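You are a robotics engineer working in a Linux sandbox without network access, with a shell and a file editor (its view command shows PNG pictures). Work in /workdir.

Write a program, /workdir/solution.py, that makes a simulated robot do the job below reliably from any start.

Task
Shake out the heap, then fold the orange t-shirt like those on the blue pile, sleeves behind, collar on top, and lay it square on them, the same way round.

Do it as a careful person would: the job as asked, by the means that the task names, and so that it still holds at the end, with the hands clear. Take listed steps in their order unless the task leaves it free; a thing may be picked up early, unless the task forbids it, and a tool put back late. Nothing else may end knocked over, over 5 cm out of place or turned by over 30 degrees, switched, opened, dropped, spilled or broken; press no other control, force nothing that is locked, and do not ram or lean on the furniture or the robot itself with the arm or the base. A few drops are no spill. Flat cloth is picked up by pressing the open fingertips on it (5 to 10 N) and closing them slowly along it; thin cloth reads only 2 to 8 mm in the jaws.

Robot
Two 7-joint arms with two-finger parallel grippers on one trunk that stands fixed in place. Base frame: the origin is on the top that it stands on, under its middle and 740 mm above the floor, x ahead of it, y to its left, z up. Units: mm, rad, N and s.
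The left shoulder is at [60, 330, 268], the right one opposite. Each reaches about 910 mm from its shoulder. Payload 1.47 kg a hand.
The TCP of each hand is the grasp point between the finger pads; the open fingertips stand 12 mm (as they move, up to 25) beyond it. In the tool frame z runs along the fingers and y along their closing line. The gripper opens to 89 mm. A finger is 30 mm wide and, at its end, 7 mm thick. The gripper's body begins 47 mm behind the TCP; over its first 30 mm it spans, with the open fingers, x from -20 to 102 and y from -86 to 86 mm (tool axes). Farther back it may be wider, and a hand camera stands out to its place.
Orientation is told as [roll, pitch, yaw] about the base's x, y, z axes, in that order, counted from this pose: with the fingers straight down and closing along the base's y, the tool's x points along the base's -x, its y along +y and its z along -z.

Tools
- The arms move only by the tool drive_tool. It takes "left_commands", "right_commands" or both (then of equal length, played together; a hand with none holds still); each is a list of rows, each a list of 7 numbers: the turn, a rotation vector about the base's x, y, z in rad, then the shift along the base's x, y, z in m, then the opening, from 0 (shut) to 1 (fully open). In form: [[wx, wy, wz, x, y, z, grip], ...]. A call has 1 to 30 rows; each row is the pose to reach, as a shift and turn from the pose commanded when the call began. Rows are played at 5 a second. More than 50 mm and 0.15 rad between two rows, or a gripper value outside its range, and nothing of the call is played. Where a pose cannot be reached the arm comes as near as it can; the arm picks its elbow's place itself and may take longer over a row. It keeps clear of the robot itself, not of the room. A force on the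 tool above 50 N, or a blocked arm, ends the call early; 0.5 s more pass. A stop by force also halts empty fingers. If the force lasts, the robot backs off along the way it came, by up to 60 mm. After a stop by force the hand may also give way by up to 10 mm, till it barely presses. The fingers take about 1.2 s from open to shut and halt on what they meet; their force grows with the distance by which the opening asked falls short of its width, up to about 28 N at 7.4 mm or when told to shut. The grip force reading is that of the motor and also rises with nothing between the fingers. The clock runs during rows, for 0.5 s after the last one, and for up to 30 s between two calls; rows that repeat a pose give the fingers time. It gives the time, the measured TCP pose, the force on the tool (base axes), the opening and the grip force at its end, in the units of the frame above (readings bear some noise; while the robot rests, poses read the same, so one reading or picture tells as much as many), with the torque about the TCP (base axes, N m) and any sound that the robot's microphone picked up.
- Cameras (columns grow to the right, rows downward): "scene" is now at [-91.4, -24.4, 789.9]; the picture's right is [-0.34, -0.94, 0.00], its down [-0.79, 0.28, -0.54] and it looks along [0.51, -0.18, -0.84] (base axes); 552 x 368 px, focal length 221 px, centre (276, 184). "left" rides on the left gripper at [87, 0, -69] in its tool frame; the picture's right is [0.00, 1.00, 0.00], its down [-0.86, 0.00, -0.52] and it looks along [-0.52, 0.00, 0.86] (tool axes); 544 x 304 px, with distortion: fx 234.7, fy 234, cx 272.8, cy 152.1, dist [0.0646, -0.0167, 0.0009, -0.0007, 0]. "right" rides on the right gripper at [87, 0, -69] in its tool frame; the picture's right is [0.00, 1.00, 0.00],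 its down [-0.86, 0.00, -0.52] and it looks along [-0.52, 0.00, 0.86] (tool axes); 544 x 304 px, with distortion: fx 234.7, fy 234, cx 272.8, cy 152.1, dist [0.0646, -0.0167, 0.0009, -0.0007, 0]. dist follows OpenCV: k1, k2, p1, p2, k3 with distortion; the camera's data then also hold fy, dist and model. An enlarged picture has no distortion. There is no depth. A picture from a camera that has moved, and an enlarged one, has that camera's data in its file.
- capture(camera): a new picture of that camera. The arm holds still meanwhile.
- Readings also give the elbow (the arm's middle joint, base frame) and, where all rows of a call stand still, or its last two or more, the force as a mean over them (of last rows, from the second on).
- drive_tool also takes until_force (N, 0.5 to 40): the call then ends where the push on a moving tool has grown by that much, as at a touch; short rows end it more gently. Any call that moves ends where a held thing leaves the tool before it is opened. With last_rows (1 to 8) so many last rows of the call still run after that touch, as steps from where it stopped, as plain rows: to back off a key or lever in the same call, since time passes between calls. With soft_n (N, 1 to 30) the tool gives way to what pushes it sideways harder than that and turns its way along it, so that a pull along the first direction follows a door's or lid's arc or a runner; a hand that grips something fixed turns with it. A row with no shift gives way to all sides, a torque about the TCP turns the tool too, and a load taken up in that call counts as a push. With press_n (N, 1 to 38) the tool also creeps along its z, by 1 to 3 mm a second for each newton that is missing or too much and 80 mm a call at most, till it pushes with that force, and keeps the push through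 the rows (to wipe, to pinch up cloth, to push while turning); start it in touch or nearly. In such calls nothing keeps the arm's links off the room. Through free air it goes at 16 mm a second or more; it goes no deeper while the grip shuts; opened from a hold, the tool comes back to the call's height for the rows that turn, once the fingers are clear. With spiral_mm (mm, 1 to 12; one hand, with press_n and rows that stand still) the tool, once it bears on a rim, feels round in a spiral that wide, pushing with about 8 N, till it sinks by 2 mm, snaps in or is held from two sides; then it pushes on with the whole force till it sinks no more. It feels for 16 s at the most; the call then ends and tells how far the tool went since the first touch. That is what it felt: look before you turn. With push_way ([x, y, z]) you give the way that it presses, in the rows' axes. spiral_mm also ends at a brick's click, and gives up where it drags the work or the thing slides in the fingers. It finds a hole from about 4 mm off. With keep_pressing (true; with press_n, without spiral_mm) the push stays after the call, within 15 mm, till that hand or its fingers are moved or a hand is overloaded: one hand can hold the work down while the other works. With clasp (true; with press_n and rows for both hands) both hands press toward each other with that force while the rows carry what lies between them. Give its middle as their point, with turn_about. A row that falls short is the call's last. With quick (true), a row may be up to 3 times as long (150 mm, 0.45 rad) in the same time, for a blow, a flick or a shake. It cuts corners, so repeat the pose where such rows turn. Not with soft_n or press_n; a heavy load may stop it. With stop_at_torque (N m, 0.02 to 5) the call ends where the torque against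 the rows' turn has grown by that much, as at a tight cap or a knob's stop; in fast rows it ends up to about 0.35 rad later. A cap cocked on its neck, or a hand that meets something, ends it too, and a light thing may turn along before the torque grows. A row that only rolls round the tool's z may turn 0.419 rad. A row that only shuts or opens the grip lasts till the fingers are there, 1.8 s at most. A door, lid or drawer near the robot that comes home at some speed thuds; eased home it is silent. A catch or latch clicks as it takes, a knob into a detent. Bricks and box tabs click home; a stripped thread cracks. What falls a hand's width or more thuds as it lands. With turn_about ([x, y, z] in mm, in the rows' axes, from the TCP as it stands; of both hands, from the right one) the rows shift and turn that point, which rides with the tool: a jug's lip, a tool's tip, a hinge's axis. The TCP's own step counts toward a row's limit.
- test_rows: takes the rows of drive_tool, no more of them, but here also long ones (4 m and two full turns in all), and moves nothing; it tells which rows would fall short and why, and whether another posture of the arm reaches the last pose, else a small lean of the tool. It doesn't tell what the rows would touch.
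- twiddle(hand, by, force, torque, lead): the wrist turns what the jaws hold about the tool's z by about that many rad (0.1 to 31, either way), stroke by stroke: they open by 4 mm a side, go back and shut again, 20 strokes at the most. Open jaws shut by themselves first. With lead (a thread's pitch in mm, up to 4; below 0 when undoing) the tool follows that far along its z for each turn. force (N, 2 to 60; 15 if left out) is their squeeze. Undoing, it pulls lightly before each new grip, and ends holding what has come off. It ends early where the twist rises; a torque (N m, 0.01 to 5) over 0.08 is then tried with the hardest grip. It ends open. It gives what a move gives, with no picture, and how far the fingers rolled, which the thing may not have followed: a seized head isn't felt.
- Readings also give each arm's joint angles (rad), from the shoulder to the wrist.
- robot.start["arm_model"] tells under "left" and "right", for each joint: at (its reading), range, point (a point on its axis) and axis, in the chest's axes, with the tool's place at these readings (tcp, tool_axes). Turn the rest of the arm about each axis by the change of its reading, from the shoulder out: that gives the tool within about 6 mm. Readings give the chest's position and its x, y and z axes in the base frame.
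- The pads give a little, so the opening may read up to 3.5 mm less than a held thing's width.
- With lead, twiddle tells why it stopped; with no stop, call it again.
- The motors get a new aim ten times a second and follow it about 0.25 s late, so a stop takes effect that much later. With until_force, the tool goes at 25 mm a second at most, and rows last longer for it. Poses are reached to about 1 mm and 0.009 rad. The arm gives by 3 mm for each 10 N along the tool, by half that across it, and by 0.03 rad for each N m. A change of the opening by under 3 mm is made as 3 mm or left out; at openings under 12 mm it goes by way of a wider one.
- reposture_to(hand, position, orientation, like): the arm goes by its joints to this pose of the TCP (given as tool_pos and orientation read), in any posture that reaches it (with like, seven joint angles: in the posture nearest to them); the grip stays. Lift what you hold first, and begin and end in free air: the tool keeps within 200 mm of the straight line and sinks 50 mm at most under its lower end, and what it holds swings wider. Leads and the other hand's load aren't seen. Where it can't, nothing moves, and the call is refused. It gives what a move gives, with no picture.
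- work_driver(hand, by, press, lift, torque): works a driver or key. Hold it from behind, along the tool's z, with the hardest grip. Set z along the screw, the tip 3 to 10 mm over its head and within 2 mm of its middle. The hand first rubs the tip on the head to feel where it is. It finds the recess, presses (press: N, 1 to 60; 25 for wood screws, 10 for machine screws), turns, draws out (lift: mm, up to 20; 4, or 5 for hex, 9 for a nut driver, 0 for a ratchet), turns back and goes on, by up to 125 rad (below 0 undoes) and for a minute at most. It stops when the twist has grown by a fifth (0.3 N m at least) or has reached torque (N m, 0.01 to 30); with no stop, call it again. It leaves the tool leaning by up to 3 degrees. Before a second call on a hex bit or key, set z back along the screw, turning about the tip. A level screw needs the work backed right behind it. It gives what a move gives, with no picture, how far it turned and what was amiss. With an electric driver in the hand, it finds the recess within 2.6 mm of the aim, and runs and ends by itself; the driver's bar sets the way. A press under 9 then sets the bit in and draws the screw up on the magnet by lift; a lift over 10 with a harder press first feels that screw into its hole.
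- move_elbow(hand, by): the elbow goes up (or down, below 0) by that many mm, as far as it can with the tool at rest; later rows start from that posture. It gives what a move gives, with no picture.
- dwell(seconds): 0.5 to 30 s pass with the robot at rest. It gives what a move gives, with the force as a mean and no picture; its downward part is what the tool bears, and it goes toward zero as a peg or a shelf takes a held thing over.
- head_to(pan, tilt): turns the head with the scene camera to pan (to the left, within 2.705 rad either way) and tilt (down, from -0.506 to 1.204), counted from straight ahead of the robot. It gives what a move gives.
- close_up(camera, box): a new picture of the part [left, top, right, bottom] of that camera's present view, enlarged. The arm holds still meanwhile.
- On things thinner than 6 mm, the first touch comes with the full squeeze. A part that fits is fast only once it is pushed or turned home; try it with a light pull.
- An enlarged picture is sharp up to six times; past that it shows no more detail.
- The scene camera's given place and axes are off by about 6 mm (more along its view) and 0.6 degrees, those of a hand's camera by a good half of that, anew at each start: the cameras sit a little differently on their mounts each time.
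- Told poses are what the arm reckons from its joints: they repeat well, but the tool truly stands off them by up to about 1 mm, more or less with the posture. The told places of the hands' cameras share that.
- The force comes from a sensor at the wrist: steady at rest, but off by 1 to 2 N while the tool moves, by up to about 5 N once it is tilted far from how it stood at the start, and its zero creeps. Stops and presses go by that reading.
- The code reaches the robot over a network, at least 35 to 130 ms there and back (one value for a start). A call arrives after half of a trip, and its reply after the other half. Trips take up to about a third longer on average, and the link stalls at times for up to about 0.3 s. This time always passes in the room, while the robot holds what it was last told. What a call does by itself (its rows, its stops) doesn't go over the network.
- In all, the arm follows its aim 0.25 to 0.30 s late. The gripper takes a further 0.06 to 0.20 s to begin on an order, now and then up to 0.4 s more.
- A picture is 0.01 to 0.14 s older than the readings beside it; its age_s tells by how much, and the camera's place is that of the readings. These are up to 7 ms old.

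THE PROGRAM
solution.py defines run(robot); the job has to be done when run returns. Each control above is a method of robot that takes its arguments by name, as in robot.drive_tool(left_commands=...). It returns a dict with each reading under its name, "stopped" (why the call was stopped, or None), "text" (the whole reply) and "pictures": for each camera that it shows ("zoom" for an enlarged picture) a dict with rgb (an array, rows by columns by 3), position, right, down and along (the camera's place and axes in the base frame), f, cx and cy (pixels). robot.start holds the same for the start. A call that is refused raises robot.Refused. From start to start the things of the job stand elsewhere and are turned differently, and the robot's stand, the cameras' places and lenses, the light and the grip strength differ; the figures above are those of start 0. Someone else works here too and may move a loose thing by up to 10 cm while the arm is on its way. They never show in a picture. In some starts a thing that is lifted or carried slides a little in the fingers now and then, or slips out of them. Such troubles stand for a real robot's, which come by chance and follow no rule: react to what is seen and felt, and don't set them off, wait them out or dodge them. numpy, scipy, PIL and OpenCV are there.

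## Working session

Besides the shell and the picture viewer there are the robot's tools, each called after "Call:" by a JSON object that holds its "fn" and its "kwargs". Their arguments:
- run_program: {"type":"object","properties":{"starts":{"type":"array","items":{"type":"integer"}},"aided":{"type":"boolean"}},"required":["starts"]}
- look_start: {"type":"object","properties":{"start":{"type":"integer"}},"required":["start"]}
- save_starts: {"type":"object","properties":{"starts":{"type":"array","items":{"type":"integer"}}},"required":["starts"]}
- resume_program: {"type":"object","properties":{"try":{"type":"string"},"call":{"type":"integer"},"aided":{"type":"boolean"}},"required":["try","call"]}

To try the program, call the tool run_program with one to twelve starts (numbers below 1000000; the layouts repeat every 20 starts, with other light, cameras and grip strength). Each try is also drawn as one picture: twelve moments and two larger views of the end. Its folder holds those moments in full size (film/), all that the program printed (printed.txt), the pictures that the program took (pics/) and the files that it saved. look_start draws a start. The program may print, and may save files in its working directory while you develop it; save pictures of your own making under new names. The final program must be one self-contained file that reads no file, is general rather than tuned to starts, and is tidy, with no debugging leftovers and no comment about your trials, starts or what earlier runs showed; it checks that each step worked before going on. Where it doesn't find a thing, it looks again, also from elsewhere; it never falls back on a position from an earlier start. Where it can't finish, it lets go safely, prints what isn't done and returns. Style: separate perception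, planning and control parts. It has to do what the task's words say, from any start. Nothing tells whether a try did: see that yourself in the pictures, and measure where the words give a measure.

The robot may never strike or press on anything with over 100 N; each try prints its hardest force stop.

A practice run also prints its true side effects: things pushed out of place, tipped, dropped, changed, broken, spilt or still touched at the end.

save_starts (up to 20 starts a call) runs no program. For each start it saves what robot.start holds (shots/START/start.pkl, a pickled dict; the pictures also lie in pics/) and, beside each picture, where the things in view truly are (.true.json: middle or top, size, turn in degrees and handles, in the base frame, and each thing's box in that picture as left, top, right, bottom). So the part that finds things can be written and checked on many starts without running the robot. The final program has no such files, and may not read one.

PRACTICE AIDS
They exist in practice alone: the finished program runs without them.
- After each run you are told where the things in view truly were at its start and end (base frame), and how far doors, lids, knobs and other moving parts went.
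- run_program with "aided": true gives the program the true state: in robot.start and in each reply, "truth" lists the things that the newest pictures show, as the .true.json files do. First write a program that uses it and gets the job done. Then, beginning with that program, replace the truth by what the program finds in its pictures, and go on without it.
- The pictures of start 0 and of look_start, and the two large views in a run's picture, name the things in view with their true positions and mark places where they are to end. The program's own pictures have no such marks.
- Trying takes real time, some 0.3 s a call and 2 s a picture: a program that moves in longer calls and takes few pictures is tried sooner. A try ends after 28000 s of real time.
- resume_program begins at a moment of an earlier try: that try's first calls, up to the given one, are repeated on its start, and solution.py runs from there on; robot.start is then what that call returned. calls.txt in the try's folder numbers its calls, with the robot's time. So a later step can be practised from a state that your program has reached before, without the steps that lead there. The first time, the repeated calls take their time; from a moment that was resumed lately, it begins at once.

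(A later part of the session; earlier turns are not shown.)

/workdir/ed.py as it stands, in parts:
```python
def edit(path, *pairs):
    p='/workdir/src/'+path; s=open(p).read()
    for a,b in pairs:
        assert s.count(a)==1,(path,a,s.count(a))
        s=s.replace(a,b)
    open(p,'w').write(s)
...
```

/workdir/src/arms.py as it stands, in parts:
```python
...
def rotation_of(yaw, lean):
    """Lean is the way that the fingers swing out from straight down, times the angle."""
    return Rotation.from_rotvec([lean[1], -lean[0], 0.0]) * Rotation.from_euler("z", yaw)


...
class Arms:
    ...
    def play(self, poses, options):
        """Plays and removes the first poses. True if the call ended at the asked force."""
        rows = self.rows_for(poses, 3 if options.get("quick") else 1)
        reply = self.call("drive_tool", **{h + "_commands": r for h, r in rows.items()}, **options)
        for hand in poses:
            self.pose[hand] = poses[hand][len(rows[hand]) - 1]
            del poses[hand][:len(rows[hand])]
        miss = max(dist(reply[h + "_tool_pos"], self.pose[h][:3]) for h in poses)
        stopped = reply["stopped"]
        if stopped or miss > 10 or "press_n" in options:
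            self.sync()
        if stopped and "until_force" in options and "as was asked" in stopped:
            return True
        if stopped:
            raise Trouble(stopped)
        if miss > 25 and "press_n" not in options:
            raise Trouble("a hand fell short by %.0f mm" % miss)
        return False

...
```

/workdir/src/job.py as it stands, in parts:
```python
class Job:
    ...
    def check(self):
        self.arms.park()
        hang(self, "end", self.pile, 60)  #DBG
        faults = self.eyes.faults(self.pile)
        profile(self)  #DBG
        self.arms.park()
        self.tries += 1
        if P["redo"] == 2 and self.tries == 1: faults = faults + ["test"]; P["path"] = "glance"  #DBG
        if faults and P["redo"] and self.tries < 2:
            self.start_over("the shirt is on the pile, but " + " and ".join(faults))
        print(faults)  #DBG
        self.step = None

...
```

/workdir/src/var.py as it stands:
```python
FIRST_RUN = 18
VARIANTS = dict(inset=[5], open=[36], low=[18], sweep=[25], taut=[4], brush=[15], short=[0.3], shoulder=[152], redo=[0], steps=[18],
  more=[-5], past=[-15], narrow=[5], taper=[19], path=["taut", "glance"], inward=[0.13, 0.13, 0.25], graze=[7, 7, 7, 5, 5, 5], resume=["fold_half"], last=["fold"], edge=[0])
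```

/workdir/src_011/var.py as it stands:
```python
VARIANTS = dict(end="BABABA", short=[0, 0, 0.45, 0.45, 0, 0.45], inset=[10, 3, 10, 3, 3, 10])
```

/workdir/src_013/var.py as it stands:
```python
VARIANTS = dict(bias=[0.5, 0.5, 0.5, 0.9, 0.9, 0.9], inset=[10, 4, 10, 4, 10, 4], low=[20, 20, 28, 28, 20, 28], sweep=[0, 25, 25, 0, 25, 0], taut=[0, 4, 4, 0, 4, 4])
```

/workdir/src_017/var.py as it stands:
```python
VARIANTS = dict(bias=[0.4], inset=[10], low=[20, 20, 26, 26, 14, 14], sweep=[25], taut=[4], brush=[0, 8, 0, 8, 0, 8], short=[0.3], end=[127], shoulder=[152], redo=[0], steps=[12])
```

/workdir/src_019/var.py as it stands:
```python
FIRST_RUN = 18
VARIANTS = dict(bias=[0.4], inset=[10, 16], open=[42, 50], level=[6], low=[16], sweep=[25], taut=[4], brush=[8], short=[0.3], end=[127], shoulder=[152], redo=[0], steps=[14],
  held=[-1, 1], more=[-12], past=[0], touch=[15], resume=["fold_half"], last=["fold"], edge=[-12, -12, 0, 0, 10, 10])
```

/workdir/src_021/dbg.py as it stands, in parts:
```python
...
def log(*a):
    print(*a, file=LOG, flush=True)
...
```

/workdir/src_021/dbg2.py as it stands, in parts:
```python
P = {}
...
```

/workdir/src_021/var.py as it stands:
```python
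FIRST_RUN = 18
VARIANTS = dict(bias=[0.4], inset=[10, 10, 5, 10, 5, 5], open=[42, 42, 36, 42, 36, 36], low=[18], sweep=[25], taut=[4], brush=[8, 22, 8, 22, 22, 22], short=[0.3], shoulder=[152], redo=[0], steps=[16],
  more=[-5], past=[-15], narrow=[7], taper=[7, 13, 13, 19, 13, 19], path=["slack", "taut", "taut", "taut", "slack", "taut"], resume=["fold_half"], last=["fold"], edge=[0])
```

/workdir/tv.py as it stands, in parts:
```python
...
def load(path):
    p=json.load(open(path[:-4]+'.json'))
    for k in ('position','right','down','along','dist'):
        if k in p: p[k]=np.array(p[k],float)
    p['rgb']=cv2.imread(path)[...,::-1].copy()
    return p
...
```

```bash
cd /workdir && python3 - <<'EOF'
import pickle
s=pickle.load(open('shots/0/start.pkl','rb'))
print(s['arm_model']['right']['range'])
EOF
python3 - <<'EOF'
import re
s=open('/workdir/src/var.py').read()
s=s.replace('redo=[0]','redo=[0, 0, 0, 0, 0, 2]').replace('steps=[18]','steps=[18, 18, 18, 18, 18, 24]')
open('/workdir/src/var.py','w').write(s)
EOF
sh b.sh; cat src/var.py
```

```text
[[-3.05433, 3.05433], [-2.02458, 2.05949], [-3.05433, 3.05433], [-0.05236, 3.15905], [-3.05433, 3.05433], [-1.65806, 3.10669], [-3.05433, 3.05433]]
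FIRST_RUN = 18
VARIANTS = dict(inset=[5], open=[36], low=[18], sweep=[25], taut=[4], brush=[15], short=[0.3], shoulder=[152], redo=[0, 0, 0, 0, 0, 2], steps=[18, 18, 18, 18, 18, 24],
  more=[-5], past=[-15], narrow=[5], taper=[19], path=["taut", "glance"], inward=[0.13, 0.13, 0.25], graze=[7, 7, 7, 5, 5, 5], resume=["fold_half"], last=["fold"], edge=[0])
```

```bash
cd /workdir && python3 - <<'EOF'
from ed import edit
edit("job.py", ('''P["path"] = "glance"  #DBG''', '''P["path"] = {"taut": "glance", "glance": "taut"}[P["path"]]  #DBG'''))
edit("arms.py", ('''        stopped = reply["stopped"]
''', '''        stopped = reply["stopped"]
        off = [round((Rotation.from_euler("xyz", reply[h + "_orientation"]) * rotation_of(self.pose[h][3], self.pose[h][4:6]).inv()).magnitude(), 2) for h in poses]  #DBG
        if max(off) > 0.06 and not stopped: log("  TWISTED", off)  #DBG
'''))
s=open('/workdir/src/var.py').read()
s=s.replace('redo=[0, 0, 0, 0, 0, 2]','redo=[2]').replace('steps=[18, 18, 18, 18, 18, 24]','steps=[30]')
open('/workdir/src/var.py','w').write(s)
EOF
sh b.sh; python3 mock.py 1 346 220 112 | tail -3
```

```text
the shirt is on the pile, but test
CRASH StopIteration()
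mock ok 249.8000000000002
```

Call:
{"fn": "run_program", "kwargs": {"starts": [373,385,408,424,441,471], "aided": true}}

```text
start 373: the program ran to its end; ended at 502 s after 313 calls; force stops 0; side effects: none; picture: runs/023_start373/film.png
truly, at the start (base frame, mm): orange t-shirt middle [392.0, -119.0, 32.0], its own corners (two of the hem, then the upper outer ends) [[471.0, -115.0, 1.0], [399.0, -124.0, 1.0], [343.0, -21.0, 1.0], [447.0, -196.0, 1.0]], the middle of its top edge [308.0, -97.0, 5.0], 20% lying open; folded blue t-shirt middle [346.0, 220.0, 31.0], turned 112.0 degrees; folded blue t-shirt middle [338.0, 212.0, 10.0], turned 110.0 degrees
truly, at the end (base frame, mm): orange t-shirt middle [364.0, 223.0, 54.0], its own corners (two of the hem, then the upper outer ends) [[303.0, 159.0, 51.0], [284.0, 225.0, 58.0], [352.0, 164.0, 63.0], [307.0, 256.0, 55.0]], the middle of its top edge [256.0, 173.0, 43.0], 28% lying open; folded blue t-shirt middle [346.0, 220.0, 31.0], turned 112.0 degrees; folded blue t-shirt middle [338.0, 212.0, 10.0], turned 110.0 degrees; yellow dish towel middle [180.0, 691.0, 29.0], its own corners [[67.0, 745.0, 6.0], [165.0, 699.0, 1.0], [259.0, 643.0, 1.0], [150.0, 630.0, 1.0]], 16% lying open
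the shirt is on the pile, but test
a hand fell short by 194 mm
a hand fell short by 194 mm
a hand fell short by 194 mm
a hand fell short by 194 mm
a hand fell short by 193 mm
a hand fell short by 194 mm
a hand fell short by 194 mm
Not done: the shirt is not folded on the pile (a hand fell short by 194 mm).

start 385: the program ran to its end; ended at 1006 s after 533 calls; force stops 0; side effects: none; picture: runs/023_start385/film.png
truly, at the start (base frame, mm): orange t-shirt middle [398.0, -101.0, 32.0], its own corners (two of the hem, then the upper outer ends) [[319.0, -105.0, 1.0], [391.0, -96.0, 1.0], [447.0, -199.0, 1.0], [343.0, -24.0, 1.0]], the middle of its top edge [482.0, -123.0, 5.0], 20% lying open
truly, at the end (base frame, mm): orange t-shirt middle [518.0, -7.0, 9.0], its own corners (two of the hem, then the upper outer ends) [[596.0, -232.0, -42.0], [409.0, -185.0, 12.0], [381.0, 144.0, 7.0], [435.0, -2.0, 1.0]], the middle of its top edge [596.0, 148.0, -20.0], 51% lying open; folded blue t-shirt middle [371.0, 379.0, 31.0], turned 80.0 degrees; folded blue t-shirt middle [359.0, 370.0, 10.0], turned 71.0 degrees; yellow dish towel middle [180.0, 691.0, 29.0], its own corners [[67.0, 745.0, 6.0], [165.0, 699.0, 1.0], [259.0, 643.0, 1.0], [150.0, 630.0, 1.0]], 16% lying open
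stopped in row 6 (right hand): the arm was blocked; the comm
stopped in row 6 (right hand): the arm was blocked; the comm
stopped in row 7 (right hand): the arm was blocked; the comm
stopped in row 7 (right hand): the arm was blocked; the comm
the shirt is on the pile, but test
a hand holds no cloth
the shirt no longer lies where it was seen
a hand holds no cloth
Not done: the shirt is not folded on the pile (a hand holds no cloth).

start 408: the program ran to its end; ended at 974 s after 531 calls; force stops 0; side effects: none; picture: runs/023_start408/film.png
truly, at the start (base frame, mm): orange t-shirt middle [392.0, -119.0, 32.0], its own corners (two of the hem, then the upper outer ends) [[471.0, -115.0, 1.0], [399.0, -124.0, 1.0], [343.0, -21.0, 1.0], [447.0, -196.0, 1.0]], the middle of its top edge [308.0, -97.0, 5.0], 20% lying open
truly, at the end (base frame, mm): orange t-shirt middle [411.0, -18.0, 9.0], its own corners (two of the hem, then the upper outer ends) [[205.0, -62.0, 23.0], [264.0, 35.0, 2.0], [425.0, 145.0, 8.0], [511.0, 16.0, 13.0]], the middle of its top edge [599.0, -8.0, -9.0], 58% lying open; folded blue t-shirt middle [355.0, 379.0, 31.0], turned 88.0 degrees; folded blue t-shirt middle [345.0, 378.0, 10.0], turned 85.0 degrees
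stopped in row 7 (right hand): the arm was blocked; the comm
the shirt is on the pile, but test
stopped in row 7 (right hand): the arm was blocked; the comm
stopped in row 6 (right hand): the arm was blocked; the comm
the sides are not folded straight
Not done: the shirt is not folded on the pile (the sides are not folded straight).

start 424: the program ran to its end; ended at 517 s after 338 calls; force stops 0; side effects: none; picture: runs/023_start424/film.png
truly, at the start (base frame, mm): orange t-shirt middle [392.0, -119.0, 32.0], its own corners (two of the hem, then the upper outer ends) [[471.0, -115.0, 1.0], [399.0, -124.0, 1.0], [343.0, -21.0, 1.0], [447.0, -196.0, 1.0]], the middle of its top edge [308.0, -97.0, 5.0], 20% lying open
truly, at the end (base frame, mm): orange t-shirt middle [426.0, 393.0, 53.0], its own corners (two of the hem, then the upper outer ends) [[384.0, 304.0, 44.0], [345.0, 384.0, 46.0], [411.0, 323.0, 59.0], [386.0, 411.0, 56.0]], the middle of its top edge [315.0, 331.0, 43.0], 29% lying open; folded blue t-shirt middle [394.0, 373.0, 31.0], turned 120.0 degrees; folded blue t-shirt middle [388.0, 369.0, 10.0], turned 118.0 degrees; yellow dish towel middle [181.0, 691.0, 29.0], its own corners [[67.0, 745.0, 6.0], [165.0, 699.0, 1.0], [259.0, 643.0, 1.0], [150.0, 630.0, 1.0]], 16% lying open
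stopped in row 7 (right hand): the arm was blocked; the comm
the shirt is on the pile, but test
there is no room for two hands on the shirt
there is no room for two hands on the shirt
there is no room for two hands on the shirt
there is no room for two hands on the shirt
there is no room for two hands on the shirt
there is no room for two hands on the shirt
there is no room for two hands on the shirt
Not done: the shirt is not folded on the pile (there is no room for two hands on the shirt).

start 441: the program ran to its end; ended at 906 s after 517 calls; force stops 0; side effects: none; picture: runs/023_start441/film.png
truly, at the start (base frame, mm): orange t-shirt middle [392.0, -119.0, 32.0], its own corners (two of the hem, then the upper outer ends) [[471.0, -115.0, 1.0], [399.0, -124.0, 1.0], [343.0, -21.0, 1.0], [447.0, -196.0, 1.0]], the middle of its top edge [308.0, -97.0, 5.0], 20% lying open; folded blue t-shirt middle [354.0, 228.0, 31.0], turned 77.0 degrees
truly, at the end (base frame, mm): orange t-shirt middle [361.0, -191.0, 3.0], its own corners (two of the hem, then the upper outer ends) [[169.0, -374.0, 16.0], [127.0, -73.0, 9.0], [430.0, 68.0, 2.0], [497.0, -418.0, 8.0]], the middle of its top edge [554.0, -158.0, 2.0], 99% lying open; folded blue t-shirt middle [354.0, 228.0, 31.0], turned 77.0 degrees; folded blue t-shirt middle [344.0, 229.0, 10.0], turned 74.0 degrees
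the shirt is on the pile, but test
the shirt no longer lies where it was seen
a hand holds no cloth
stopped in row 8 (right hand): the held thing left the tool;
Not done: the shirt is not folded on the pile (stopped in row 8 (right hand): the held thing left the tool; the commanded pose is now the measured one).

start 471: the program ran to its end; ended at 1113 s after 599 calls; force stops 0; side effects: none; picture: runs/023_start471/film.png
truly, at the start (base frame, mm): orange t-shirt middle [398.0, -101.0, 32.0], its own corners (two of the hem, then the upper outer ends) [[319.0, -105.0, 1.0], [391.0, -96.0, 1.0], [447.0, -199.0, 1.0], [343.0, -24.0, 1.0]], the middle of its top edge [482.0, -123.0, 5.0], 20% lying open; folded blue t-shirt middle [374.0, 275.0, 31.0], turned 101.0 degrees
truly, at the end (base frame, mm): orange t-shirt middle [456.0, -74.0, 0.0], its own corners (two of the hem, then the upper outer ends) [[239.0, 100.0, 2.0], [227.0, -226.0, 6.0], [538.0, -269.0, 6.0], [555.0, 145.0, 9.0]], the middle of its top edge [592.0, -83.0, -68.0], 89% lying open; folded blue t-shirt middle [374.0, 275.0, 31.0], turned 101.0 degrees; folded blue t-shirt middle [364.0, 263.0, 10.0], turned 98.0 degrees
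Not done: the shirt is not folded on the pile (the shirt would not lie flat).
```

```bash
cd /workdir && for d in runs/023_*; do echo "== $d"; grep -E "SHOW|TROUBLE|TWISTED|SLEEVES" $d/log.txt | sed -E 's/ print.*//; s/  SHOW //; s/\[[^]]*\]//g; s/ +/ /g' | cut -c1-44 | tr '\n' ';'; echo; grep -E "INPILE|FAULTS" $d/log.txt | cut -c1-190; done
```

```text
== runs/023_start373
1 spread 0.344 0.533 ;2 tips ;3 spread 0.921 0.960 ;4 hem ;5 spread 0.890 0.939 ;6 shoulders ;7 spread 0.979 0.981 ;8 spread 0.977 0.979 ; SLEEVES , ] -336.0;10 spread 0.970 0.974 ;12 side 125 61;13 left folded 0.975 ;14 left folded 0.969 ;15 side 63 134;16 strip 437 176 93;18 half 176;19 packet 224 177 90;21 stack 210; TROUBLE the shirt is on the pile, but test;28 spread 0.438 0.688 ;29 tips ; TWISTED ; TROUBLE a hand fell short by 194 mm;30 spread 0.438 0.674 ;31 tips ; TWISTED ; TROUBLE a hand fell short by 194 mm;32 spread 0.438 0.679 ;33 tips ; TWISTED ; TROUBLE a hand fell short by 194 mm;34 spread 0.438 0.656 ;35 tips ; TWISTED ; TROUBLE a hand fell short by 194 mm;36 spread 0.438 0.657 ;37 tips ; TWISTED ; TROUBLE a hand fell short by 193 mm;38 spread 0.438 0.665 ;39 tips ; TWISTED ; TROUBLE a hand fell short by 194 mm;40 spread 0.438 0.657 ;41 tips ; TWISTED ; TROUBLE a hand fell short by 194 mm;
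  INPILE own [[-62, -40, 51], [-55, 27, 58], [-15, -54, 63], [-22, 47, 55]] box [[120, -81], [118, 80], [-104, 80], [-95, -88]] neck [-101, -9, 43] top 72.0 pile seen [1, -2, 0]
  FAULTS beyond [[6.0, -8.0], [1.0, 0.0]] size [ 7. -8.] fill 0.9 turn 0.02
== runs/023_start385
1 spread 0.382 0.644 ;2 tips ;3 spread 0.861 0.936 ;4 hem ;5 spread 0.945 0.961 ;6 side ;7 spread 0.935 0.977 ;8 hem ;9 spread 0.934 0.969 ;10 shoulders ;11 spread 0.951 0.986 ; TROUBLE stopped in row 6 (right hand): the ;12 spread 0.949 0.979 ; SLEEVES , ] -226.0;13 shoulders ;14 spread 0.953 0.981 ; TROUBLE stopped in row 6 (right hand): the ;15 spread 0.946 0.972 ; SLEEVES , ] -250.0;16 shoulders ;17 spread 0.960 0.987 ; TROUBLE stopped in row 7 (right hand): the ;18 spread 0.948 0.975 ; SLEEVES , ] -244.0;20 spread 0.958 0.971 ;21 hem ;22 spread 0.941 0.954 ;23 shoulders ;24 spread 0.966 0.975 ; TROUBLE stopped in row 7 (right hand): the ;25 spread 0.967 0.971 ; SLEEVES , ] -242.0;26 spread 0.966 0.968 ; SLEEVES , ] -260.0;28 spread 0.959 0.963 ;30 side 132 59;31 left folded 0.976 ;32 left folded 0.975 ;33 side 65 130;34 strip 438 186 92;36 half 176;37 packet 226 186 93;39 stack 218; TROUBLE the shirt is on the pile, but test;46 spread 0.502 0.805 ;47 tips ; TROUBLE a hand holds no cloth;48 spread 0.479 0.798 ;49 tips ;50 spread 0.763 0.802 ;51 tips ; TROUBLE the shirt no longer lies where it w;52 spread 0.769 0.808 ;53 tips ;54 spread 0.805 0.880 ;55 shoulders ;56 spread 0.924 0.918 ;57 shoulders ;58 spread 0.934 0.948 ;59 shoulders ; TWISTED ; TROUBLE a hand holds no cloth; TROUBLE 2 stopped in row 2 (left hand): the;
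  INPILE own [[-53, -69, 49], [-64, 67, 47], [-51, -25, 55], [-47, 18, 48]] box [[113, 84], [-101, 101], [-94, -106], [113, -77]] neck [-112, 1, 43] top 78.0 pile seen [1, -1, 0]
  FAULTS beyond [[2.0, 12.0], [4.0, 8.0]] size [ 6. 21.] fill 0.86 turn -0.01
== runs/023_start408
1 spread 0.344 0.561 ;2 tips ;3 spread 0.857 0.913 ;4 hem ;5 spread 0.938 0.957 ;6 shoulders ;7 spread 0.978 0.979 ; TROUBLE stopped in row 7 (right hand): the ;8 spread 0.965 0.971 ; SLEEVES , ] -246.0;10 spread 0.958 0.959 ;12 side 132 65;13 left folded 0.967 ;14 side 61 135;15 strip 436 173 93;17 half 174;18 packet 228 174 92;20 stack 218; TROUBLE the shirt is on the pile, but test;27 spread 0.453 0.751 ;28 tips ;29 spread 0.526 0.891 ;30 shoulders ;31 spread 0.658 0.874 ;32 side ;33 spread 0.743 0.857 ;34 shoulders ;35 spread 0.678 0.912 ;36 shoulders ;37 spread 0.718 0.894 ;38 shoulders ;39 spread 0.738 0.928 ;40 shoulders ;41 spread 0.823 0.867 ;42 hem ;43 spread 0.801 0.875 ;44 shoulders ;45 spread 0.949 0.952 ; TROUBLE stopped in row 7 (right hand): the ;46 spread 0.954 0.957 ; SLEEVES , ] -246.0;48 spread 0.935 0.944 ;49 hem ;50 spread 0.930 0.953 ;51 shoulders ;52 spread 0.971 0.975 ; TROUBLE stopped in row 6 (right hand): the ;53 spread 0.970 0.975 ; SLEEVES , ] -228.0;55 spread 0.959 0.963 ;57 side 130 67;58 left folded 0.975 ;59 side 67 128;60 strip 442 185 85; TROUBLE the sides are not folded straight;62 spread 0.491 0.893 ;63 shoulders ;
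  INPILE own [[-56, -41, 47], [-55, 28, 47], [-13, -61, 65], [-24, 51, 52]] box [[118, -81], [119, 80], [-103, 75], [-95, -94]] neck [-104, -4, 43] top 73.0 pile seen [1, -1, 0]
  FAULTS beyond [[9.0, -10.0], [0.0, 0.0]] size [ 10. -10.] fill 0.91 turn 0.03
== runs/023_start424
1 spread 0.344 0.536 ;2 tips ;3 spread 0.925 0.950 ;4 hem ;5 spread 0.903 0.939 ;6 shoulders ;7 spread 0.977 0.980 ;8 spread 0.965 0.970 ; SLEEVES , ] -242.0;10 spread 0.938 0.960 ;11 hem ;12 spread 0.934 0.953 ;13 shoulders ;14 spread 0.976 0.982 ; TROUBLE stopped in row 7 (right hand): the ;15 spread 0.970 0.973 ; SLEEVES , ] -232.0;17 spread 0.965 0.968 ;19 side 137 62;20 left folded 0.979 ;21 side 61 116;22 strip 439 177 93;24 half 177;25 packet 219 179 90;27 stack 205; TROUBLE the shirt is on the pile, but test;34 spread 0.563 0.826 ; TROUBLE there is no room for two hands on t;35 spread 0.562 0.825 ; TROUBLE there is no room for two hands on t;36 spread 0.564 0.828 ; TROUBLE there is no room for two hands on t;37 spread 0.561 0.822 ; TROUBLE there is no room for two hands on t;38 spread 0.563 0.829 ; TROUBLE there is no room for two hands on t;39 spread 0.562 0.824 ; TROUBLE there is no room for two hands on t;40 spread 0.563 0.824 ; TROUBLE there is no room for two hands on t;
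  INPILE own [[-43, -54, 44], [-36, 34, 46], [-10, -51, 59], [12, 36, 56]] box [[127, -80], [128, 86], [-88, 92], [-66, -94]] neck [-89, 3, 43] top 74.0 pile seen [1, 0, 0]
  FAULTS beyond [[20.0, -2.0], [-11.0, -1.0]] size [ 9. -3.] fill 0.88 turn 0.02
== runs/023_start441
1 spread 0.337 0.523 ;2 tips ;3 spread 0.921 0.948 ;4 hem ;5 spread 0.904 0.950 ;6 shoulders ;7 spread 0.982 0.985 ;8 spread 0.981 0.985 ; SLEEVES , ] -366.0;9 shoulders ;10 spread 0.988 0.990 ;11 spread 0.979 0.983 ; SLEEVES , ] -376.0;12 spread 0.978 0.982 ; SLEEVES , ] -390.0;13 spread 0.978 0.978 ; SLEEVES , ] -396.0;15 spread 0.956 0.966 ;17 side 134 61;18 left folded 0.980 ;19 left folded 0.966 ;20 side 61 130;21 strip 440 176 94;23 half 181;24 packet 220 176 93;26 stack 210; TROUBLE the shirt is on the pile, but test;33 spread 0.466 0.731 ;34 tips ;35 spread 0.758 0.758 ;36 tips ; TROUBLE the shirt no longer lies where it w;37 spread 0.758 0.758 ;38 tips ;39 spread 0.811 0.886 ;40 hem ;41 spread 0.833 0.874 ;42 side ;43 spread 0.926 0.975 ;44 shoulders ;45 spread 0.973 0.973 ;46 side ;47 spread 0.905 0.967 ;48 hem ;49 spread 0.933 0.961 ;50 shoulders ;51 spread 0.971 0.976 ;52 spread 0.964 0.969 ;53 hem ; TROUBLE a hand holds no cloth;54 spread 0.957 0.962 ; SLEEVES , ] -390.0;55 spread 0.953 0.962 ;56 hem ; TROUBLE stopped in row 8 (right hand): the ;57 spread 0.953 0.961 ; SLEEVES , ] -412.0;
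  INPILE own [[-77, -63, 49], [-69, 37, 50], [-34, -51, 56], [-31, 35, 56]] box [[112, 84], [-94, 98], [-97, -87], [112, -79]] neck [-104, 10, 43] top 78.0 pile seen [1, -1, 0]
  FAULTS beyond [[2.0, 4.0], [-2.0, 0.0]] size [-0.  4.] fill 0.89 turn -0.03
== runs/023_start471
1 spread 0.384 0.623 ;2 tips ;3 spread 0.865 0.923 ;4 hem ;5 spread 0.939 0.965 ;6 shoulders ;7 spread 0.970 0.982 ;8 hem ;9 spread 0.950 0.967 ;10 shoulders ;11 spread 0.972 0.974 ;12 hem ;13 spread 0.938 0.953 ;14 shoulders ;15 spread 0.984 0.986 ;16 hem ;17 spread 0.940 0.955 ;18 shoulders ;19 spread 0.983 0.986 ;20 hem ;21 spread 0.917 0.943 ;22 shoulders ;23 spread 0.980 0.984 ;24 hem ;25 spread 0.928 0.951 ;26 shoulders ;27 spread 0.979 0.982 ;28 hem ;29 spread 0.940 0.956 ;30 shoulders ;31 spread 0.977 0.986 ;32 hem ;33 spread 0.928 0.952 ;34 shoulders ;35 spread 0.976 0.983 ;36 hem ;37 spread 0.937 0.963 ;38 shoulders ;39 spread 0.984 0.988 ;40 hem ;41 spread 0.947 0.963 ;42 shoulders ;43 spread 0.970 0.976 ;44 hem ;45 spread 0.925 0.953 ;46 shoulders ;47 spread 0.979 0.987 ;48 hem ;49 spread 0.905 0.945 ;50 shoulders ;51 spread 0.974 0.983 ;52 hem ;53 spread 0.936 0.959 ;54 shoulders ;55 spread 0.982 0.984 ;56 hem ;57 spread 0.935 0.955 ;58 shoulders ;
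```

```bash
cd /workdir && ls && wc -l src/*.py && cat b.sh && cat src/var.py
```

```text
b.sh
back.py
build.py
cal.py
corners.py
e1.py
e2.py
e3.py
e4.py
e5.py
ed.py
kin.py
leans.py
lg.sh
lib0.py
lib1.py
mock.py
mont.py
off.py
pics
rt.py
runs
s.png
s1.png
s2.png
sheet.py
shl.py
shots
sm.sh
solution.py
src
src_011
src_013
src_017
src_019
src_021
start0
tmp
tv.py
  230 src/arms.py
   23 src/dbg.py
   59 src/dbg2.py
   42 src/head.py
  218 src/job.py
  224 src/plan.py
  386 src/see.py
  242 src/skills.py
    3 src/var.py
   25 src/x_clear.py
   24 src/x_common.py
   20 src/x_reach.py
   28 src/x_stack.py
   25 src/x_survey.py
 1549 total
cd /workdir && python3 build.py head dbg see plan arms skills job dbg2 var && python3 -m pyflakes solution.py 2>/dev/null; true
FIRST_RUN = 18
VARIANTS = dict(inset=[5], open=[36], low=[18], sweep=[25], taut=[4], brush=[15], short=[0.3], shoulder=[152], redo=[2], steps=[30],
  more=[-5], past=[-15], narrow=[5], taper=[19], path=["taut", "glance"], inward=[0.13, 0.13, 0.25], graze=[7, 7, 7, 5, 5, 5], resume=["fold_half"], last=["fold"], edge=[0])
```

```bash
cd /workdir && cat src/head.py src/dbg.py src/see.py
```

```text
from contextlib import suppress

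import cv2
import numpy as np
from scipy.optimize import least_squares
from scipy.spatial.transform import Rotation

PI = np.pi
HANDS = ("left", "right")
SIDE = {"left": 1, "right": -1}
SHOULDER = {"left": np.array([60.0, 330.0, 268.0]), "right": np.array([60.0, -330.0, 268.0])}


class Trouble(Exception):
    """A step did not work out."""


def unit(v):
    v = np.asarray(v, float)
    return v / max(1e-9, np.linalg.norm(v))


def perp(v):
    """The vector turned a quarter to the left."""
    return np.array([-v[1], v[0]], float)


def angle_of(v):
    return float(np.arctan2(v[1], v[0]))


def heading(a):
    return np.array([np.cos(a), np.sin(a)])


def wrap(a):
    return (a + PI) % (2 * PI) - PI


def dist(a, b):
    return float(np.linalg.norm(np.asarray(a, float) - b))

import time, os, re, pickle
LOG = open("log.txt", "a")
def log(*a):
    print(*a, file=LOG, flush=True)
def variant():
    return int(re.findall(r"start(\d+)", os.getcwd())[0])
def log_call(s, name, r, t):
    s.n = getattr(s, "n", 0) + 1
    f = lambda v: " ".join(f"{x:.0f}" for x in v)
    g = lambda v: " ".join(f"{x:.1f}" for x in v)
    log(f"[{s.n}] {name} t={r.get('time')} real={time.time()-t:.0f}", (r.get('stopped') or "")[:110],
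        *[f"|{h[0]} {f(r[h+'_tool_pos'])} F {g(r[h+'_ft_force'])} w{r[h+'_width']} q {g(r[h+'_joint angles'])}" for h in HANDS if h+'_tool_pos' in r],
        *[f"{k}:{r[k]}" for k in r if "sound" in k or "short" in k])
    if r.get("truth"): s.truth = r["truth"]
def truth_of(s, name="orange"):
    L = [t for t in getattr(s, "truth", []) if name in t["name"]]
    return max(L, key=lambda t: t["centre"][2]) if L else None
def tlog(s, tag):
    t = truth_of(s)
    if t: log("  TRUTH", tag, np.array(t["own_corners"]).astype(int).tolist(), "neck", t.get("neck"), "open", t["lies_open"], "top", t["top_z"], {k: v for k, v in t.items() if k not in ("name", "centre", "corners", "own_corners", "neck", "lies_open", "top_z", "box")})
    t = truth_of(s, "blue")
    if t: log("  PILE", t["centre"], t["yaw"])

# ---------------------------------------------------------------------------------------------
# Perception: pictures are redrawn as maps seen from straight above, in cells of CELL mm.
# ---------------------------------------------------------------------------------------------

CELL = 2.0
ORIGIN = np.array([40.0, -500.0])
GRID = np.stack(np.meshgrid(np.arange(ORIGIN[0], 720, CELL), np.arange(ORIGIN[1], 640, CELL),
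                            indexing="ij"), -1)

# A flat t-shirt: along it from the hem, and to the left of its middle.
HALF_SHIRT = [(0, 160), (260, 163), (255, 198), (325, 228), (375, 188), (405, 145), (428, 90),
              (432, 62), (445, 53), (429, 30)]
SHIRT = np.array(HALF_SHIRT + [(a, -b) for a, b in HALF_SHIRT[::-1]], float)
SHIRT_LENGTH, HALF_BODY = SHIRT[:, 0].max(), HALF_SHIRT[0][1]


def project(picture, points):
    """Pixel places of points given in the base frame."""
    ray = np.asarray(points, float) - picture["position"]
    depth = np.maximum(ray @ picture["along"], 1e-3)
    x, y = ray @ picture["right"] / depth, ray @ picture["down"] / depth
    if picture.get("dist") is not None:
        k1, k2, p1, p2, k3 = picture["dist"]
        r2 = np.minimum(x * x + y * y, 2.5)
        radial = 1 + r2 * (k1 + r2 * (k2 + r2 * k3))
        x, y = (x * radial + 2 * p1 * x * y + p2 * (r2 + 2 * x * x),
                y * radial + p1 * (r2 + 2 * y * y) + 2 * p2 * x * y)
    return np.stack([picture["cx"] + picture["f"] * x,
                     picture["cy"] + picture.get("fy", picture["f"]) * y], -1)


def corrected(picture, error):
    """The picture with its camera shifted and turned by the six numbers of its mount's error."""
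    turn = Rotation.from_rotvec(error[3:])
    axes = {name: turn.apply(picture[name]) for name in ("right", "down", "along")}
    return dict(picture, position=picture["position"] + error[:3], **axes)


def camera_error(picture, pixels, places):
    """The likeliest error of a camera's mount, given where it showed some known places."""
    spread = np.array([6.0, 6.0, 10.0, 0.012, 0.012, 0.012])

    def misfit(values):
        off = project(corrected(picture, values * spread), places) - pixels
        return np.append(off.ravel() * 250.0 / picture["f"], values)

    return least_squares(misfit, np.zeros(6), loss="soft_l1", f_scale=2.0).x * spread


def disc(radius):
    size = 2 * int(round(radius / CELL)) + 1
    return cv2.getStructuringElement(cv2.MORPH_ELLIPSE, (size, size))


def grown(mask, by):
    change = cv2.dilate if by > 0 else cv2.erode
    return change(mask.astype(np.uint8), disc(abs(by))) > 0


def cells_of(points):
    """Places as (column, row) of the map."""
    return np.round((np.asarray(points, float) - ORIGIN) / CELL).astype(np.int32)[..., ::-1].copy()


def painted(polygon):
    return cv2.fillPoly(np.zeros(GRID.shape[:2], np.uint8), [cells_of(polygon)], 1) > 0


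def outlines(mask):
    """The outlines of the patches in a mask, in mm, the largest first."""
    found, _ = cv2.findContours(mask.astype(np.uint8), cv2.RETR_EXTERNAL, cv2.CHAIN_APPROX_NONE)
    found = sorted(found, key=cv2.contourArea, reverse=True)
    return [ORIGIN + CELL * c[:, 0, ::-1] for c in found]


def area_of(mask):
    return np.count_nonzero(mask) * CELL ** 2


class Map:
    """One picture redrawn on the level z, its colours told apart against the table's own."""

    WOOD = (0.2, 4.85, -0.32)        # log of red over green, of green, and of blue over green

    def __init__(self, picture, z, rows=None):
        pixels = project(picture, np.dstack([GRID, np.full(GRID.shape[:2], z)])).astype(np.float32) - 0.5
        height, width = picture["rgb"].shape[:2]
        self.z = z
        self.seen = ((pixels > 0) & (pixels < (width - 1, (rows or height) - 1))).all(-1)
        self.rgb = cv2.remap(picture["rgb"], pixels[..., 0], pixels[..., 1], cv2.INTER_LINEAR)
        light = np.log(cv2.GaussianBlur(self.rgb.astype(np.float32), (0, 0), 0.7) + 4)
        red, green, blue = light[..., 0] - light[..., 1], light[..., 1], light[..., 2] - light[..., 1]
        wood = self.seen & (red > 0.05) & (red < 0.36) & (blue < -0.2) & (green > 4.1)
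        red, green, blue = (c - (np.median(c[wood]) if area_of(wood) > 2000 else usual)
                            for c, usual in zip((red, green, blue), self.WOOD))
        self.light = np.dstack([2 * red, 0.5 * green, 2 * blue])
        self.orange = self.seen & (red > 0.17)
        self.blue = self.seen & (red < -0.3) & (blue > 0.4)
        self.white = self.seen & (red < 0.1) & (red > -0.3) & (blue > 0.17) & (green > -0.35)


def table_edges(view):
    """The x of the table's far edge and the y of its right edge: the first steps in colour outward."""
    bare = view.seen & ~grown(view.orange | view.blue, 10)
    x, y = GRID[:, 0, 0], GRID[0, :, 1]
    edges = []
    for axis, places, band in ((1, x, (y > -330) & (y < 150)), (0, -y, (x > 400) & (x < 560))):
        colour = np.ma.masked_array(view.light, np.dstack([~bare] * 3)).compress(band, axis)
        colour = np.ma.median(colour, axis)
        step = np.ma.abs(colour[6:] - colour[:-6]).sum(1).filled(0.0)
        step[places[3:-3] < (450, 300)[1 - axis]] = 0.0
        if step.max() < 0.15:
            raise Trouble("the table's edges are not in view")
        edges.append(float(places[3:-3][step > 0.7 * step.max()].min() + CELL))
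    return edges[0], -edges[1]


class Cloth:
    """The orange shirt's patch in a map."""

    def __init__(self, view, edges):
        room = (GRID[..., 0] < edges[0] + 45) & (GRID[..., 1] > edges[1] - 8)
        patches = outlines(grown(grown(view.orange & room, -2), 2))
        if not patches or area_of(painted(patches[0])) < 8000:
            raise Trouble("the orange shirt is not in view")
        hull = painted(cv2.convexHull(patches[0].astype(np.float32))[:, 0])
        filled = painted(patches[0])
        self.print = view.white & filled
        self.outline = outlines(filled | (grown(view.white, 2) & hull))[0]
        self.mask = painted(self.outline)
        self.points = GRID[self.mask]
        self.middle = self.points.mean(0)
        self.z = view.z
        on_table = (GRID[..., 0] < edges[0]) & (GRID[..., 1] > edges[1])
        self.known = on_table & view.seen & (self.mask | ~grown(view.white, 4))
        self.whole = not (grown(self.mask, 4) & ~view.seen).any()
        self.rgb = view.rgb  #DBG

    def shows_print(self):
        return area_of(self.print) > 700

    def extreme(self, near, way, within=50.0):
        """The outline's point near a place that lies farthest along a way."""
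        gap = np.linalg.norm(self.outline - near, axis=1)
        close = self.outline[gap < max(within, gap.min() + 15)]
        return close[np.argmax(close @ way)]

    def end(self, frame, across, way=1):
        """The outline's point farthest along a frame (or back along it), that far to the left."""
        local = frame.local(self.outline)
        gap = np.abs(local[:, 1] - across)
        return self.outline[np.argmax(way * local[:, 0] - 20 * np.maximum(gap - 4, 0))]

    def length(self, frame, across):
        return dist(self.end(frame, across), self.end(frame, across, -1))

    def side(self, frame, sign, first, last):
        """The straight line along the left or right edge between two stations of a frame."""
        along, across = frame.local(self.outline).T
        on_side = (along > first) & (along < last) & (sign * across > 0)
        if np.count_nonzero(on_side) < 20:
            raise Trouble("the shirt's side is not where it should be")
        slope, offset = np.polyfit(along[on_side], across[on_side], 1)
        return Frame(frame.place((0, offset)), frame.angle + np.arctan(slope))


class Frame:
    """A place and a heading on the table."""

    def __init__(self, origin, angle):
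        self.origin, self.angle = np.asarray(origin, float), float(angle)
        self.along, self.left = heading(angle), perp(heading(angle))

    def place(self, local):
        return self.origin + np.asarray(local, float) @ np.array([self.along, self.left])

    def local(self, points):
        return (np.asarray(points, float) - self.origin) @ np.array([self.along, self.left]).T


def clipped(polygon, normal, offset):
    """The part of a polygon that lies behind a line."""
    side = polygon @ normal - offset
    kept = []
    for i in range(len(polygon)):
        if (side[i - 1] < 0) != (side[i] < 0):
            kept.append(polygon[i - 1] + (polygon[i] - polygon[i - 1]) * side[i - 1] / (side[i - 1] - side[i]))
        if side[i] < 0:
            kept.append(polygon[i])
    return np.array(kept).reshape(-1, 2)


class Shape:
    """The t-shirt lying somewhere, with all that is beyond one line folded over."""

    CENTRE = np.array([225.0, 0.0])
    STEP, SIZE = 4.0, 200

    def __init__(self, x, y, angle, fold_angle=0.0, fold_offset=400.0):
        self.values = np.array([x, y, angle, fold_angle, fold_offset], float)
        self.frame = Frame((x, y) - self.CENTRE[0] * heading(angle), angle)
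        self.normal = heading(fold_angle)
        self.offset = fold_offset + self.CENTRE @ self.normal
        self.score = 0.0

    def is_folded(self, local):
        return np.asarray(local, float) @ self.normal > self.offset

    def place(self, local):
        """Where points of the flat shirt lie."""
        beyond = np.maximum(np.asarray(local, float) @ self.normal - self.offset, 0.0)
        return self.frame.place(local - 2 * beyond[..., None] * self.normal)

    def parts(self):
        """The outlines of the part that stays and of the one that is folded over."""
        return [self.place(clipped(SHIRT, s * self.normal, s * self.offset)) for s in (1, -1)]

    @classmethod
    def raster(cls, polygons, middle):
        image = np.zeros((cls.SIZE, cls.SIZE), np.uint8)
        for polygon in polygons:
            if len(polygon) > 2:
                fine = ((polygon - middle) / cls.STEP + cls.SIZE / 2) * 16
                cv2.fillPoly(image, [np.round(fine).astype(np.int32)], 1, shift=4)
        return image

    @classmethod
    def signature(cls, image):
        """A raster's middle, and its farthest reach from there in each of 72 directions."""
        moments = cv2.moments(image, True)
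        middle = np.array([moments["m10"], moments["m01"]]) / moments["m00"]
        rim = np.vstack(cv2.findContours(image, cv2.RETR_EXTERNAL, cv2.CHAIN_APPROX_NONE)[0])[:, 0] - middle
        reach = np.zeros(72)
        sector = np.round(np.arctan2(rim[:, 1], rim[:, 0]) * 36 / PI).astype(int) % 72
        np.maximum.at(reach, sector, np.linalg.norm(rim, axis=1))
        return (middle - cls.SIZE / 2) * cls.STEP, reach


def improved(shape, target, known, middle, free):
    """Climbs to the nearest best overlap with the known part of a raster, changing the first `free` values."""
    def scored(values):
        trial = Shape(*values)
        image = Shape.raster(trial.parts(), middle) & known
        trial.score = np.count_nonzero(image & target) / np.count_nonzero(image | target)
        return trial

    best = scored(shape.values)
    for scale in (1.0, 0.5, 0.25, 0.12):
        steps = np.diag([12.0, 12.0, 0.06, 0.1, 16.0])[:free] * scale
        if free > 3:
            shift = heading(best.values[2] + best.values[3])
            steps = np.vstack([steps, np.array([*(-12 * shift), 0, 0, 12.0]) * scale])
        for _ in range(8):
            before = best
            for step in (*steps, *-steps):
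                trial = scored(best.values + step)
                if trial.score > best.score:
                    best = trial
            if best is before:
                break
    return best


def fit_shirt(cloth, expected=None):
    """The flat shape and the once folded shape that cover the cloth best, as far as the table is in view.

    Shapes that head the expected way are preferred.
    """
    def likely(angle):
        return expected is not None and abs(wrap(angle - expected)) < 0.45

    def rank(shape):
        return shape.score + 0.05 * likely(shape.frame.angle)

    target = Shape.raster([cloth.outline], cloth.middle)
    _, seen = Shape.signature(target)
    turned = np.array([np.roll(seen, -k) for k in range(72)])
    folds = [(0.0, 400.0)] + [(a, d) for a in np.radians(np.arange(0, 360, 15)) for d in range(0, 220, 25)]
    guesses = []
    for fold in folds:
        middle, reach = Shape.signature(Shape.raster(Shape(0, 0, 0, *fold).parts(), (0, 0)))
        misfit = np.abs(turned - reach).mean(1)
        for k in np.flatnonzero((misfit <= np.roll(misfit, 1)) & (misfit <= np.roll(misfit, -1))):
            place = cloth.middle - Frame((0, 0), k * PI / 36).place(middle)
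            guesses.append((misfit[k], (*place, k * PI / 36, *fold)))
    guesses.sort()
    known = Shape.raster(outlines(cloth.known)[:1], cloth.middle)
    target &= known
    flat = [improved(Shape(*v), target, known, cloth.middle, 3) for _, v in guesses if v[4] == 400.0]
    chosen = guesses[:12] + [guess for guess in guesses[12:] if likely(guess[1][2])][:4]
    folded = [improved(Shape(*v), target, known, cloth.middle, 5) for _, v in chosen]
    return max(flat, key=rank), max(folded + flat, key=rank)


def shift_between(cloth, view, point, radius=60.0, most=36.0):
    """How far the cloth round a point lies from where it was seen before, and the share that disagrees."""
    column, row = cells_of(point)
    r, m = int(radius / CELL), int(most / CELL)

    def cut(mask, half):
        return np.pad(mask.astype(np.float32), half)[row:row + 2 * half + 1, column:column + 2 * half + 1]

    weight = cut(view.seen, r) * disc(radius)
    if weight.sum() < 0.3 * disc(radius).sum():
        raise Trouble("the place to pinch is not in the hand's view")
    now = cut(view.orange | (view.white & grown(cloth.print, most)), r)
    wrong = cv2.matchTemplate(cut(cloth.mask, r + m), weight * (1 - 2 * now), cv2.TM_CCORR)
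    wrong = (wrong + (weight * now).sum()) / weight.sum()
    shifts = -CELL * (np.dstack(np.indices(wrong.shape)) - m)
    best = np.unravel_index(np.argmin(wrong + 6e-5 * (shifts ** 2).sum(-1)), wrong.shape)
    return shifts[best], float(wrong[best])


class Box:
    """The smallest rectangle round an outline. Its frame is in its middle and heads nearest to an angle."""

    def __init__(self, outline, near):
        middle, size, degrees = cv2.minAreaRect(outline.astype(np.float32))
        quarters = round(wrap(near - np.radians(degrees)) / (PI / 2))
        self.frame = Frame(middle, wrap(np.radians(degrees) + quarters * PI / 2))
        self.length, self.width = size[::-1] if quarters % 2 else size
        self.fill = cv2.contourArea(outline.astype(np.float32)) / (self.length * self.width)

    def corners(self, margin=0.0):
        half = np.array([self.length, self.width]) / 2 + margin
        return self.frame.place(half * [(-1, 1), (1, 1), (1, -1), (-1, -1)])

    def covers(self, points, margin=0.0):
        return (np.abs(self.frame.local(points)) < np.array([self.length, self.width]) / 2 + margin).all(-1)


class Pile(Box):
    """The top shirt of the pile. Its frame heads from the collar, where it is less square, to the fold."""

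    def __init__(self, outline, top):
        box = Box(outline, 0.0)
        frame = Frame(box.frame.origin, box.frame.angle + (PI / 2 if box.width > box.length else 0.0))
        along = frame.local(GRID[painted(outline)])[:, 0]
        ends = [np.count_nonzero(s * along > max(box.length, box.width) / 2 - 18) for s in (1, -1)]
        super().__init__(outline, frame.angle + (PI if ends[0] < ends[1] else 0.0))
        self.top = top


def blue_outline(view, near):
    """The outline of the shirt-sized blue patch nearest to a place."""
    patches = [c for c in outlines(grown(grown(view.blue, -4), 4))[:4] if 25000 < area_of(painted(c)) < 90000]
    if not patches:
        raise Trouble("the blue pile is not in view")
    return min(patches, key=lambda c: dist(c.mean(0), near))


def middle_of(outline):
    return GRID[painted(outline)].mean(0)


def measure_pile(aside, above, turned, near):
    """The pile from three pictures of a hand's camera.

    Its rim lies on the level where the views from aside and from above agree. The view with the hand
    turned half round cancels the error of the camera's mount.
    """
    def outline(picture, z):
        return blue_outline(Map(picture, z), near)

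    low, high = 20.0, 60.0
    gap, later = (middle_of(outline(above, z)) - middle_of(outline(aside, z)) for z in (low, high))
    rim = low - (high - low) * (gap @ (later - gap)) / dist(later, gap) ** 2
    if not 5 < rim < 150:
        raise Trouble("the pile's height is unclear")
    first, second, third = (outline(picture, rim) for picture in (aside, above, turned))
    shift = (middle_of(third) - middle_of(second)) / 2
    return Pile(outlines(painted(first) & painted(second))[0] + shift, rim + 14.0)


def faults_of(outline, shows_print, pile):
    """What is wrong with the folded shirt that has this outline, if it is to lie square on the pile."""
    local = pile.frame.local(outline)
    half = np.array([pile.length, pile.width]) / 2 + 3
    beyond = np.array([local.max(0), -local.min(0)]) - half
    box = Box(outline, pile.frame.angle)
    log("  FAULTS beyond", beyond.round().tolist(), "size", beyond.sum(0).round(), "fill", round(box.fill, 2), "turn", round(wrap(box.frame.angle - pile.frame.angle), 2))  #DBG
    faults = {"its front is not on top": not shows_print,
              "its edges are off the pile's": np.abs(beyond).max() > 24,
              "its size is not the pile's": np.abs(beyond.sum(0)).max() > 26,
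              "it is not square": box.fill < 0.8}
    return [fault for fault, found in faults.items() if found]
```

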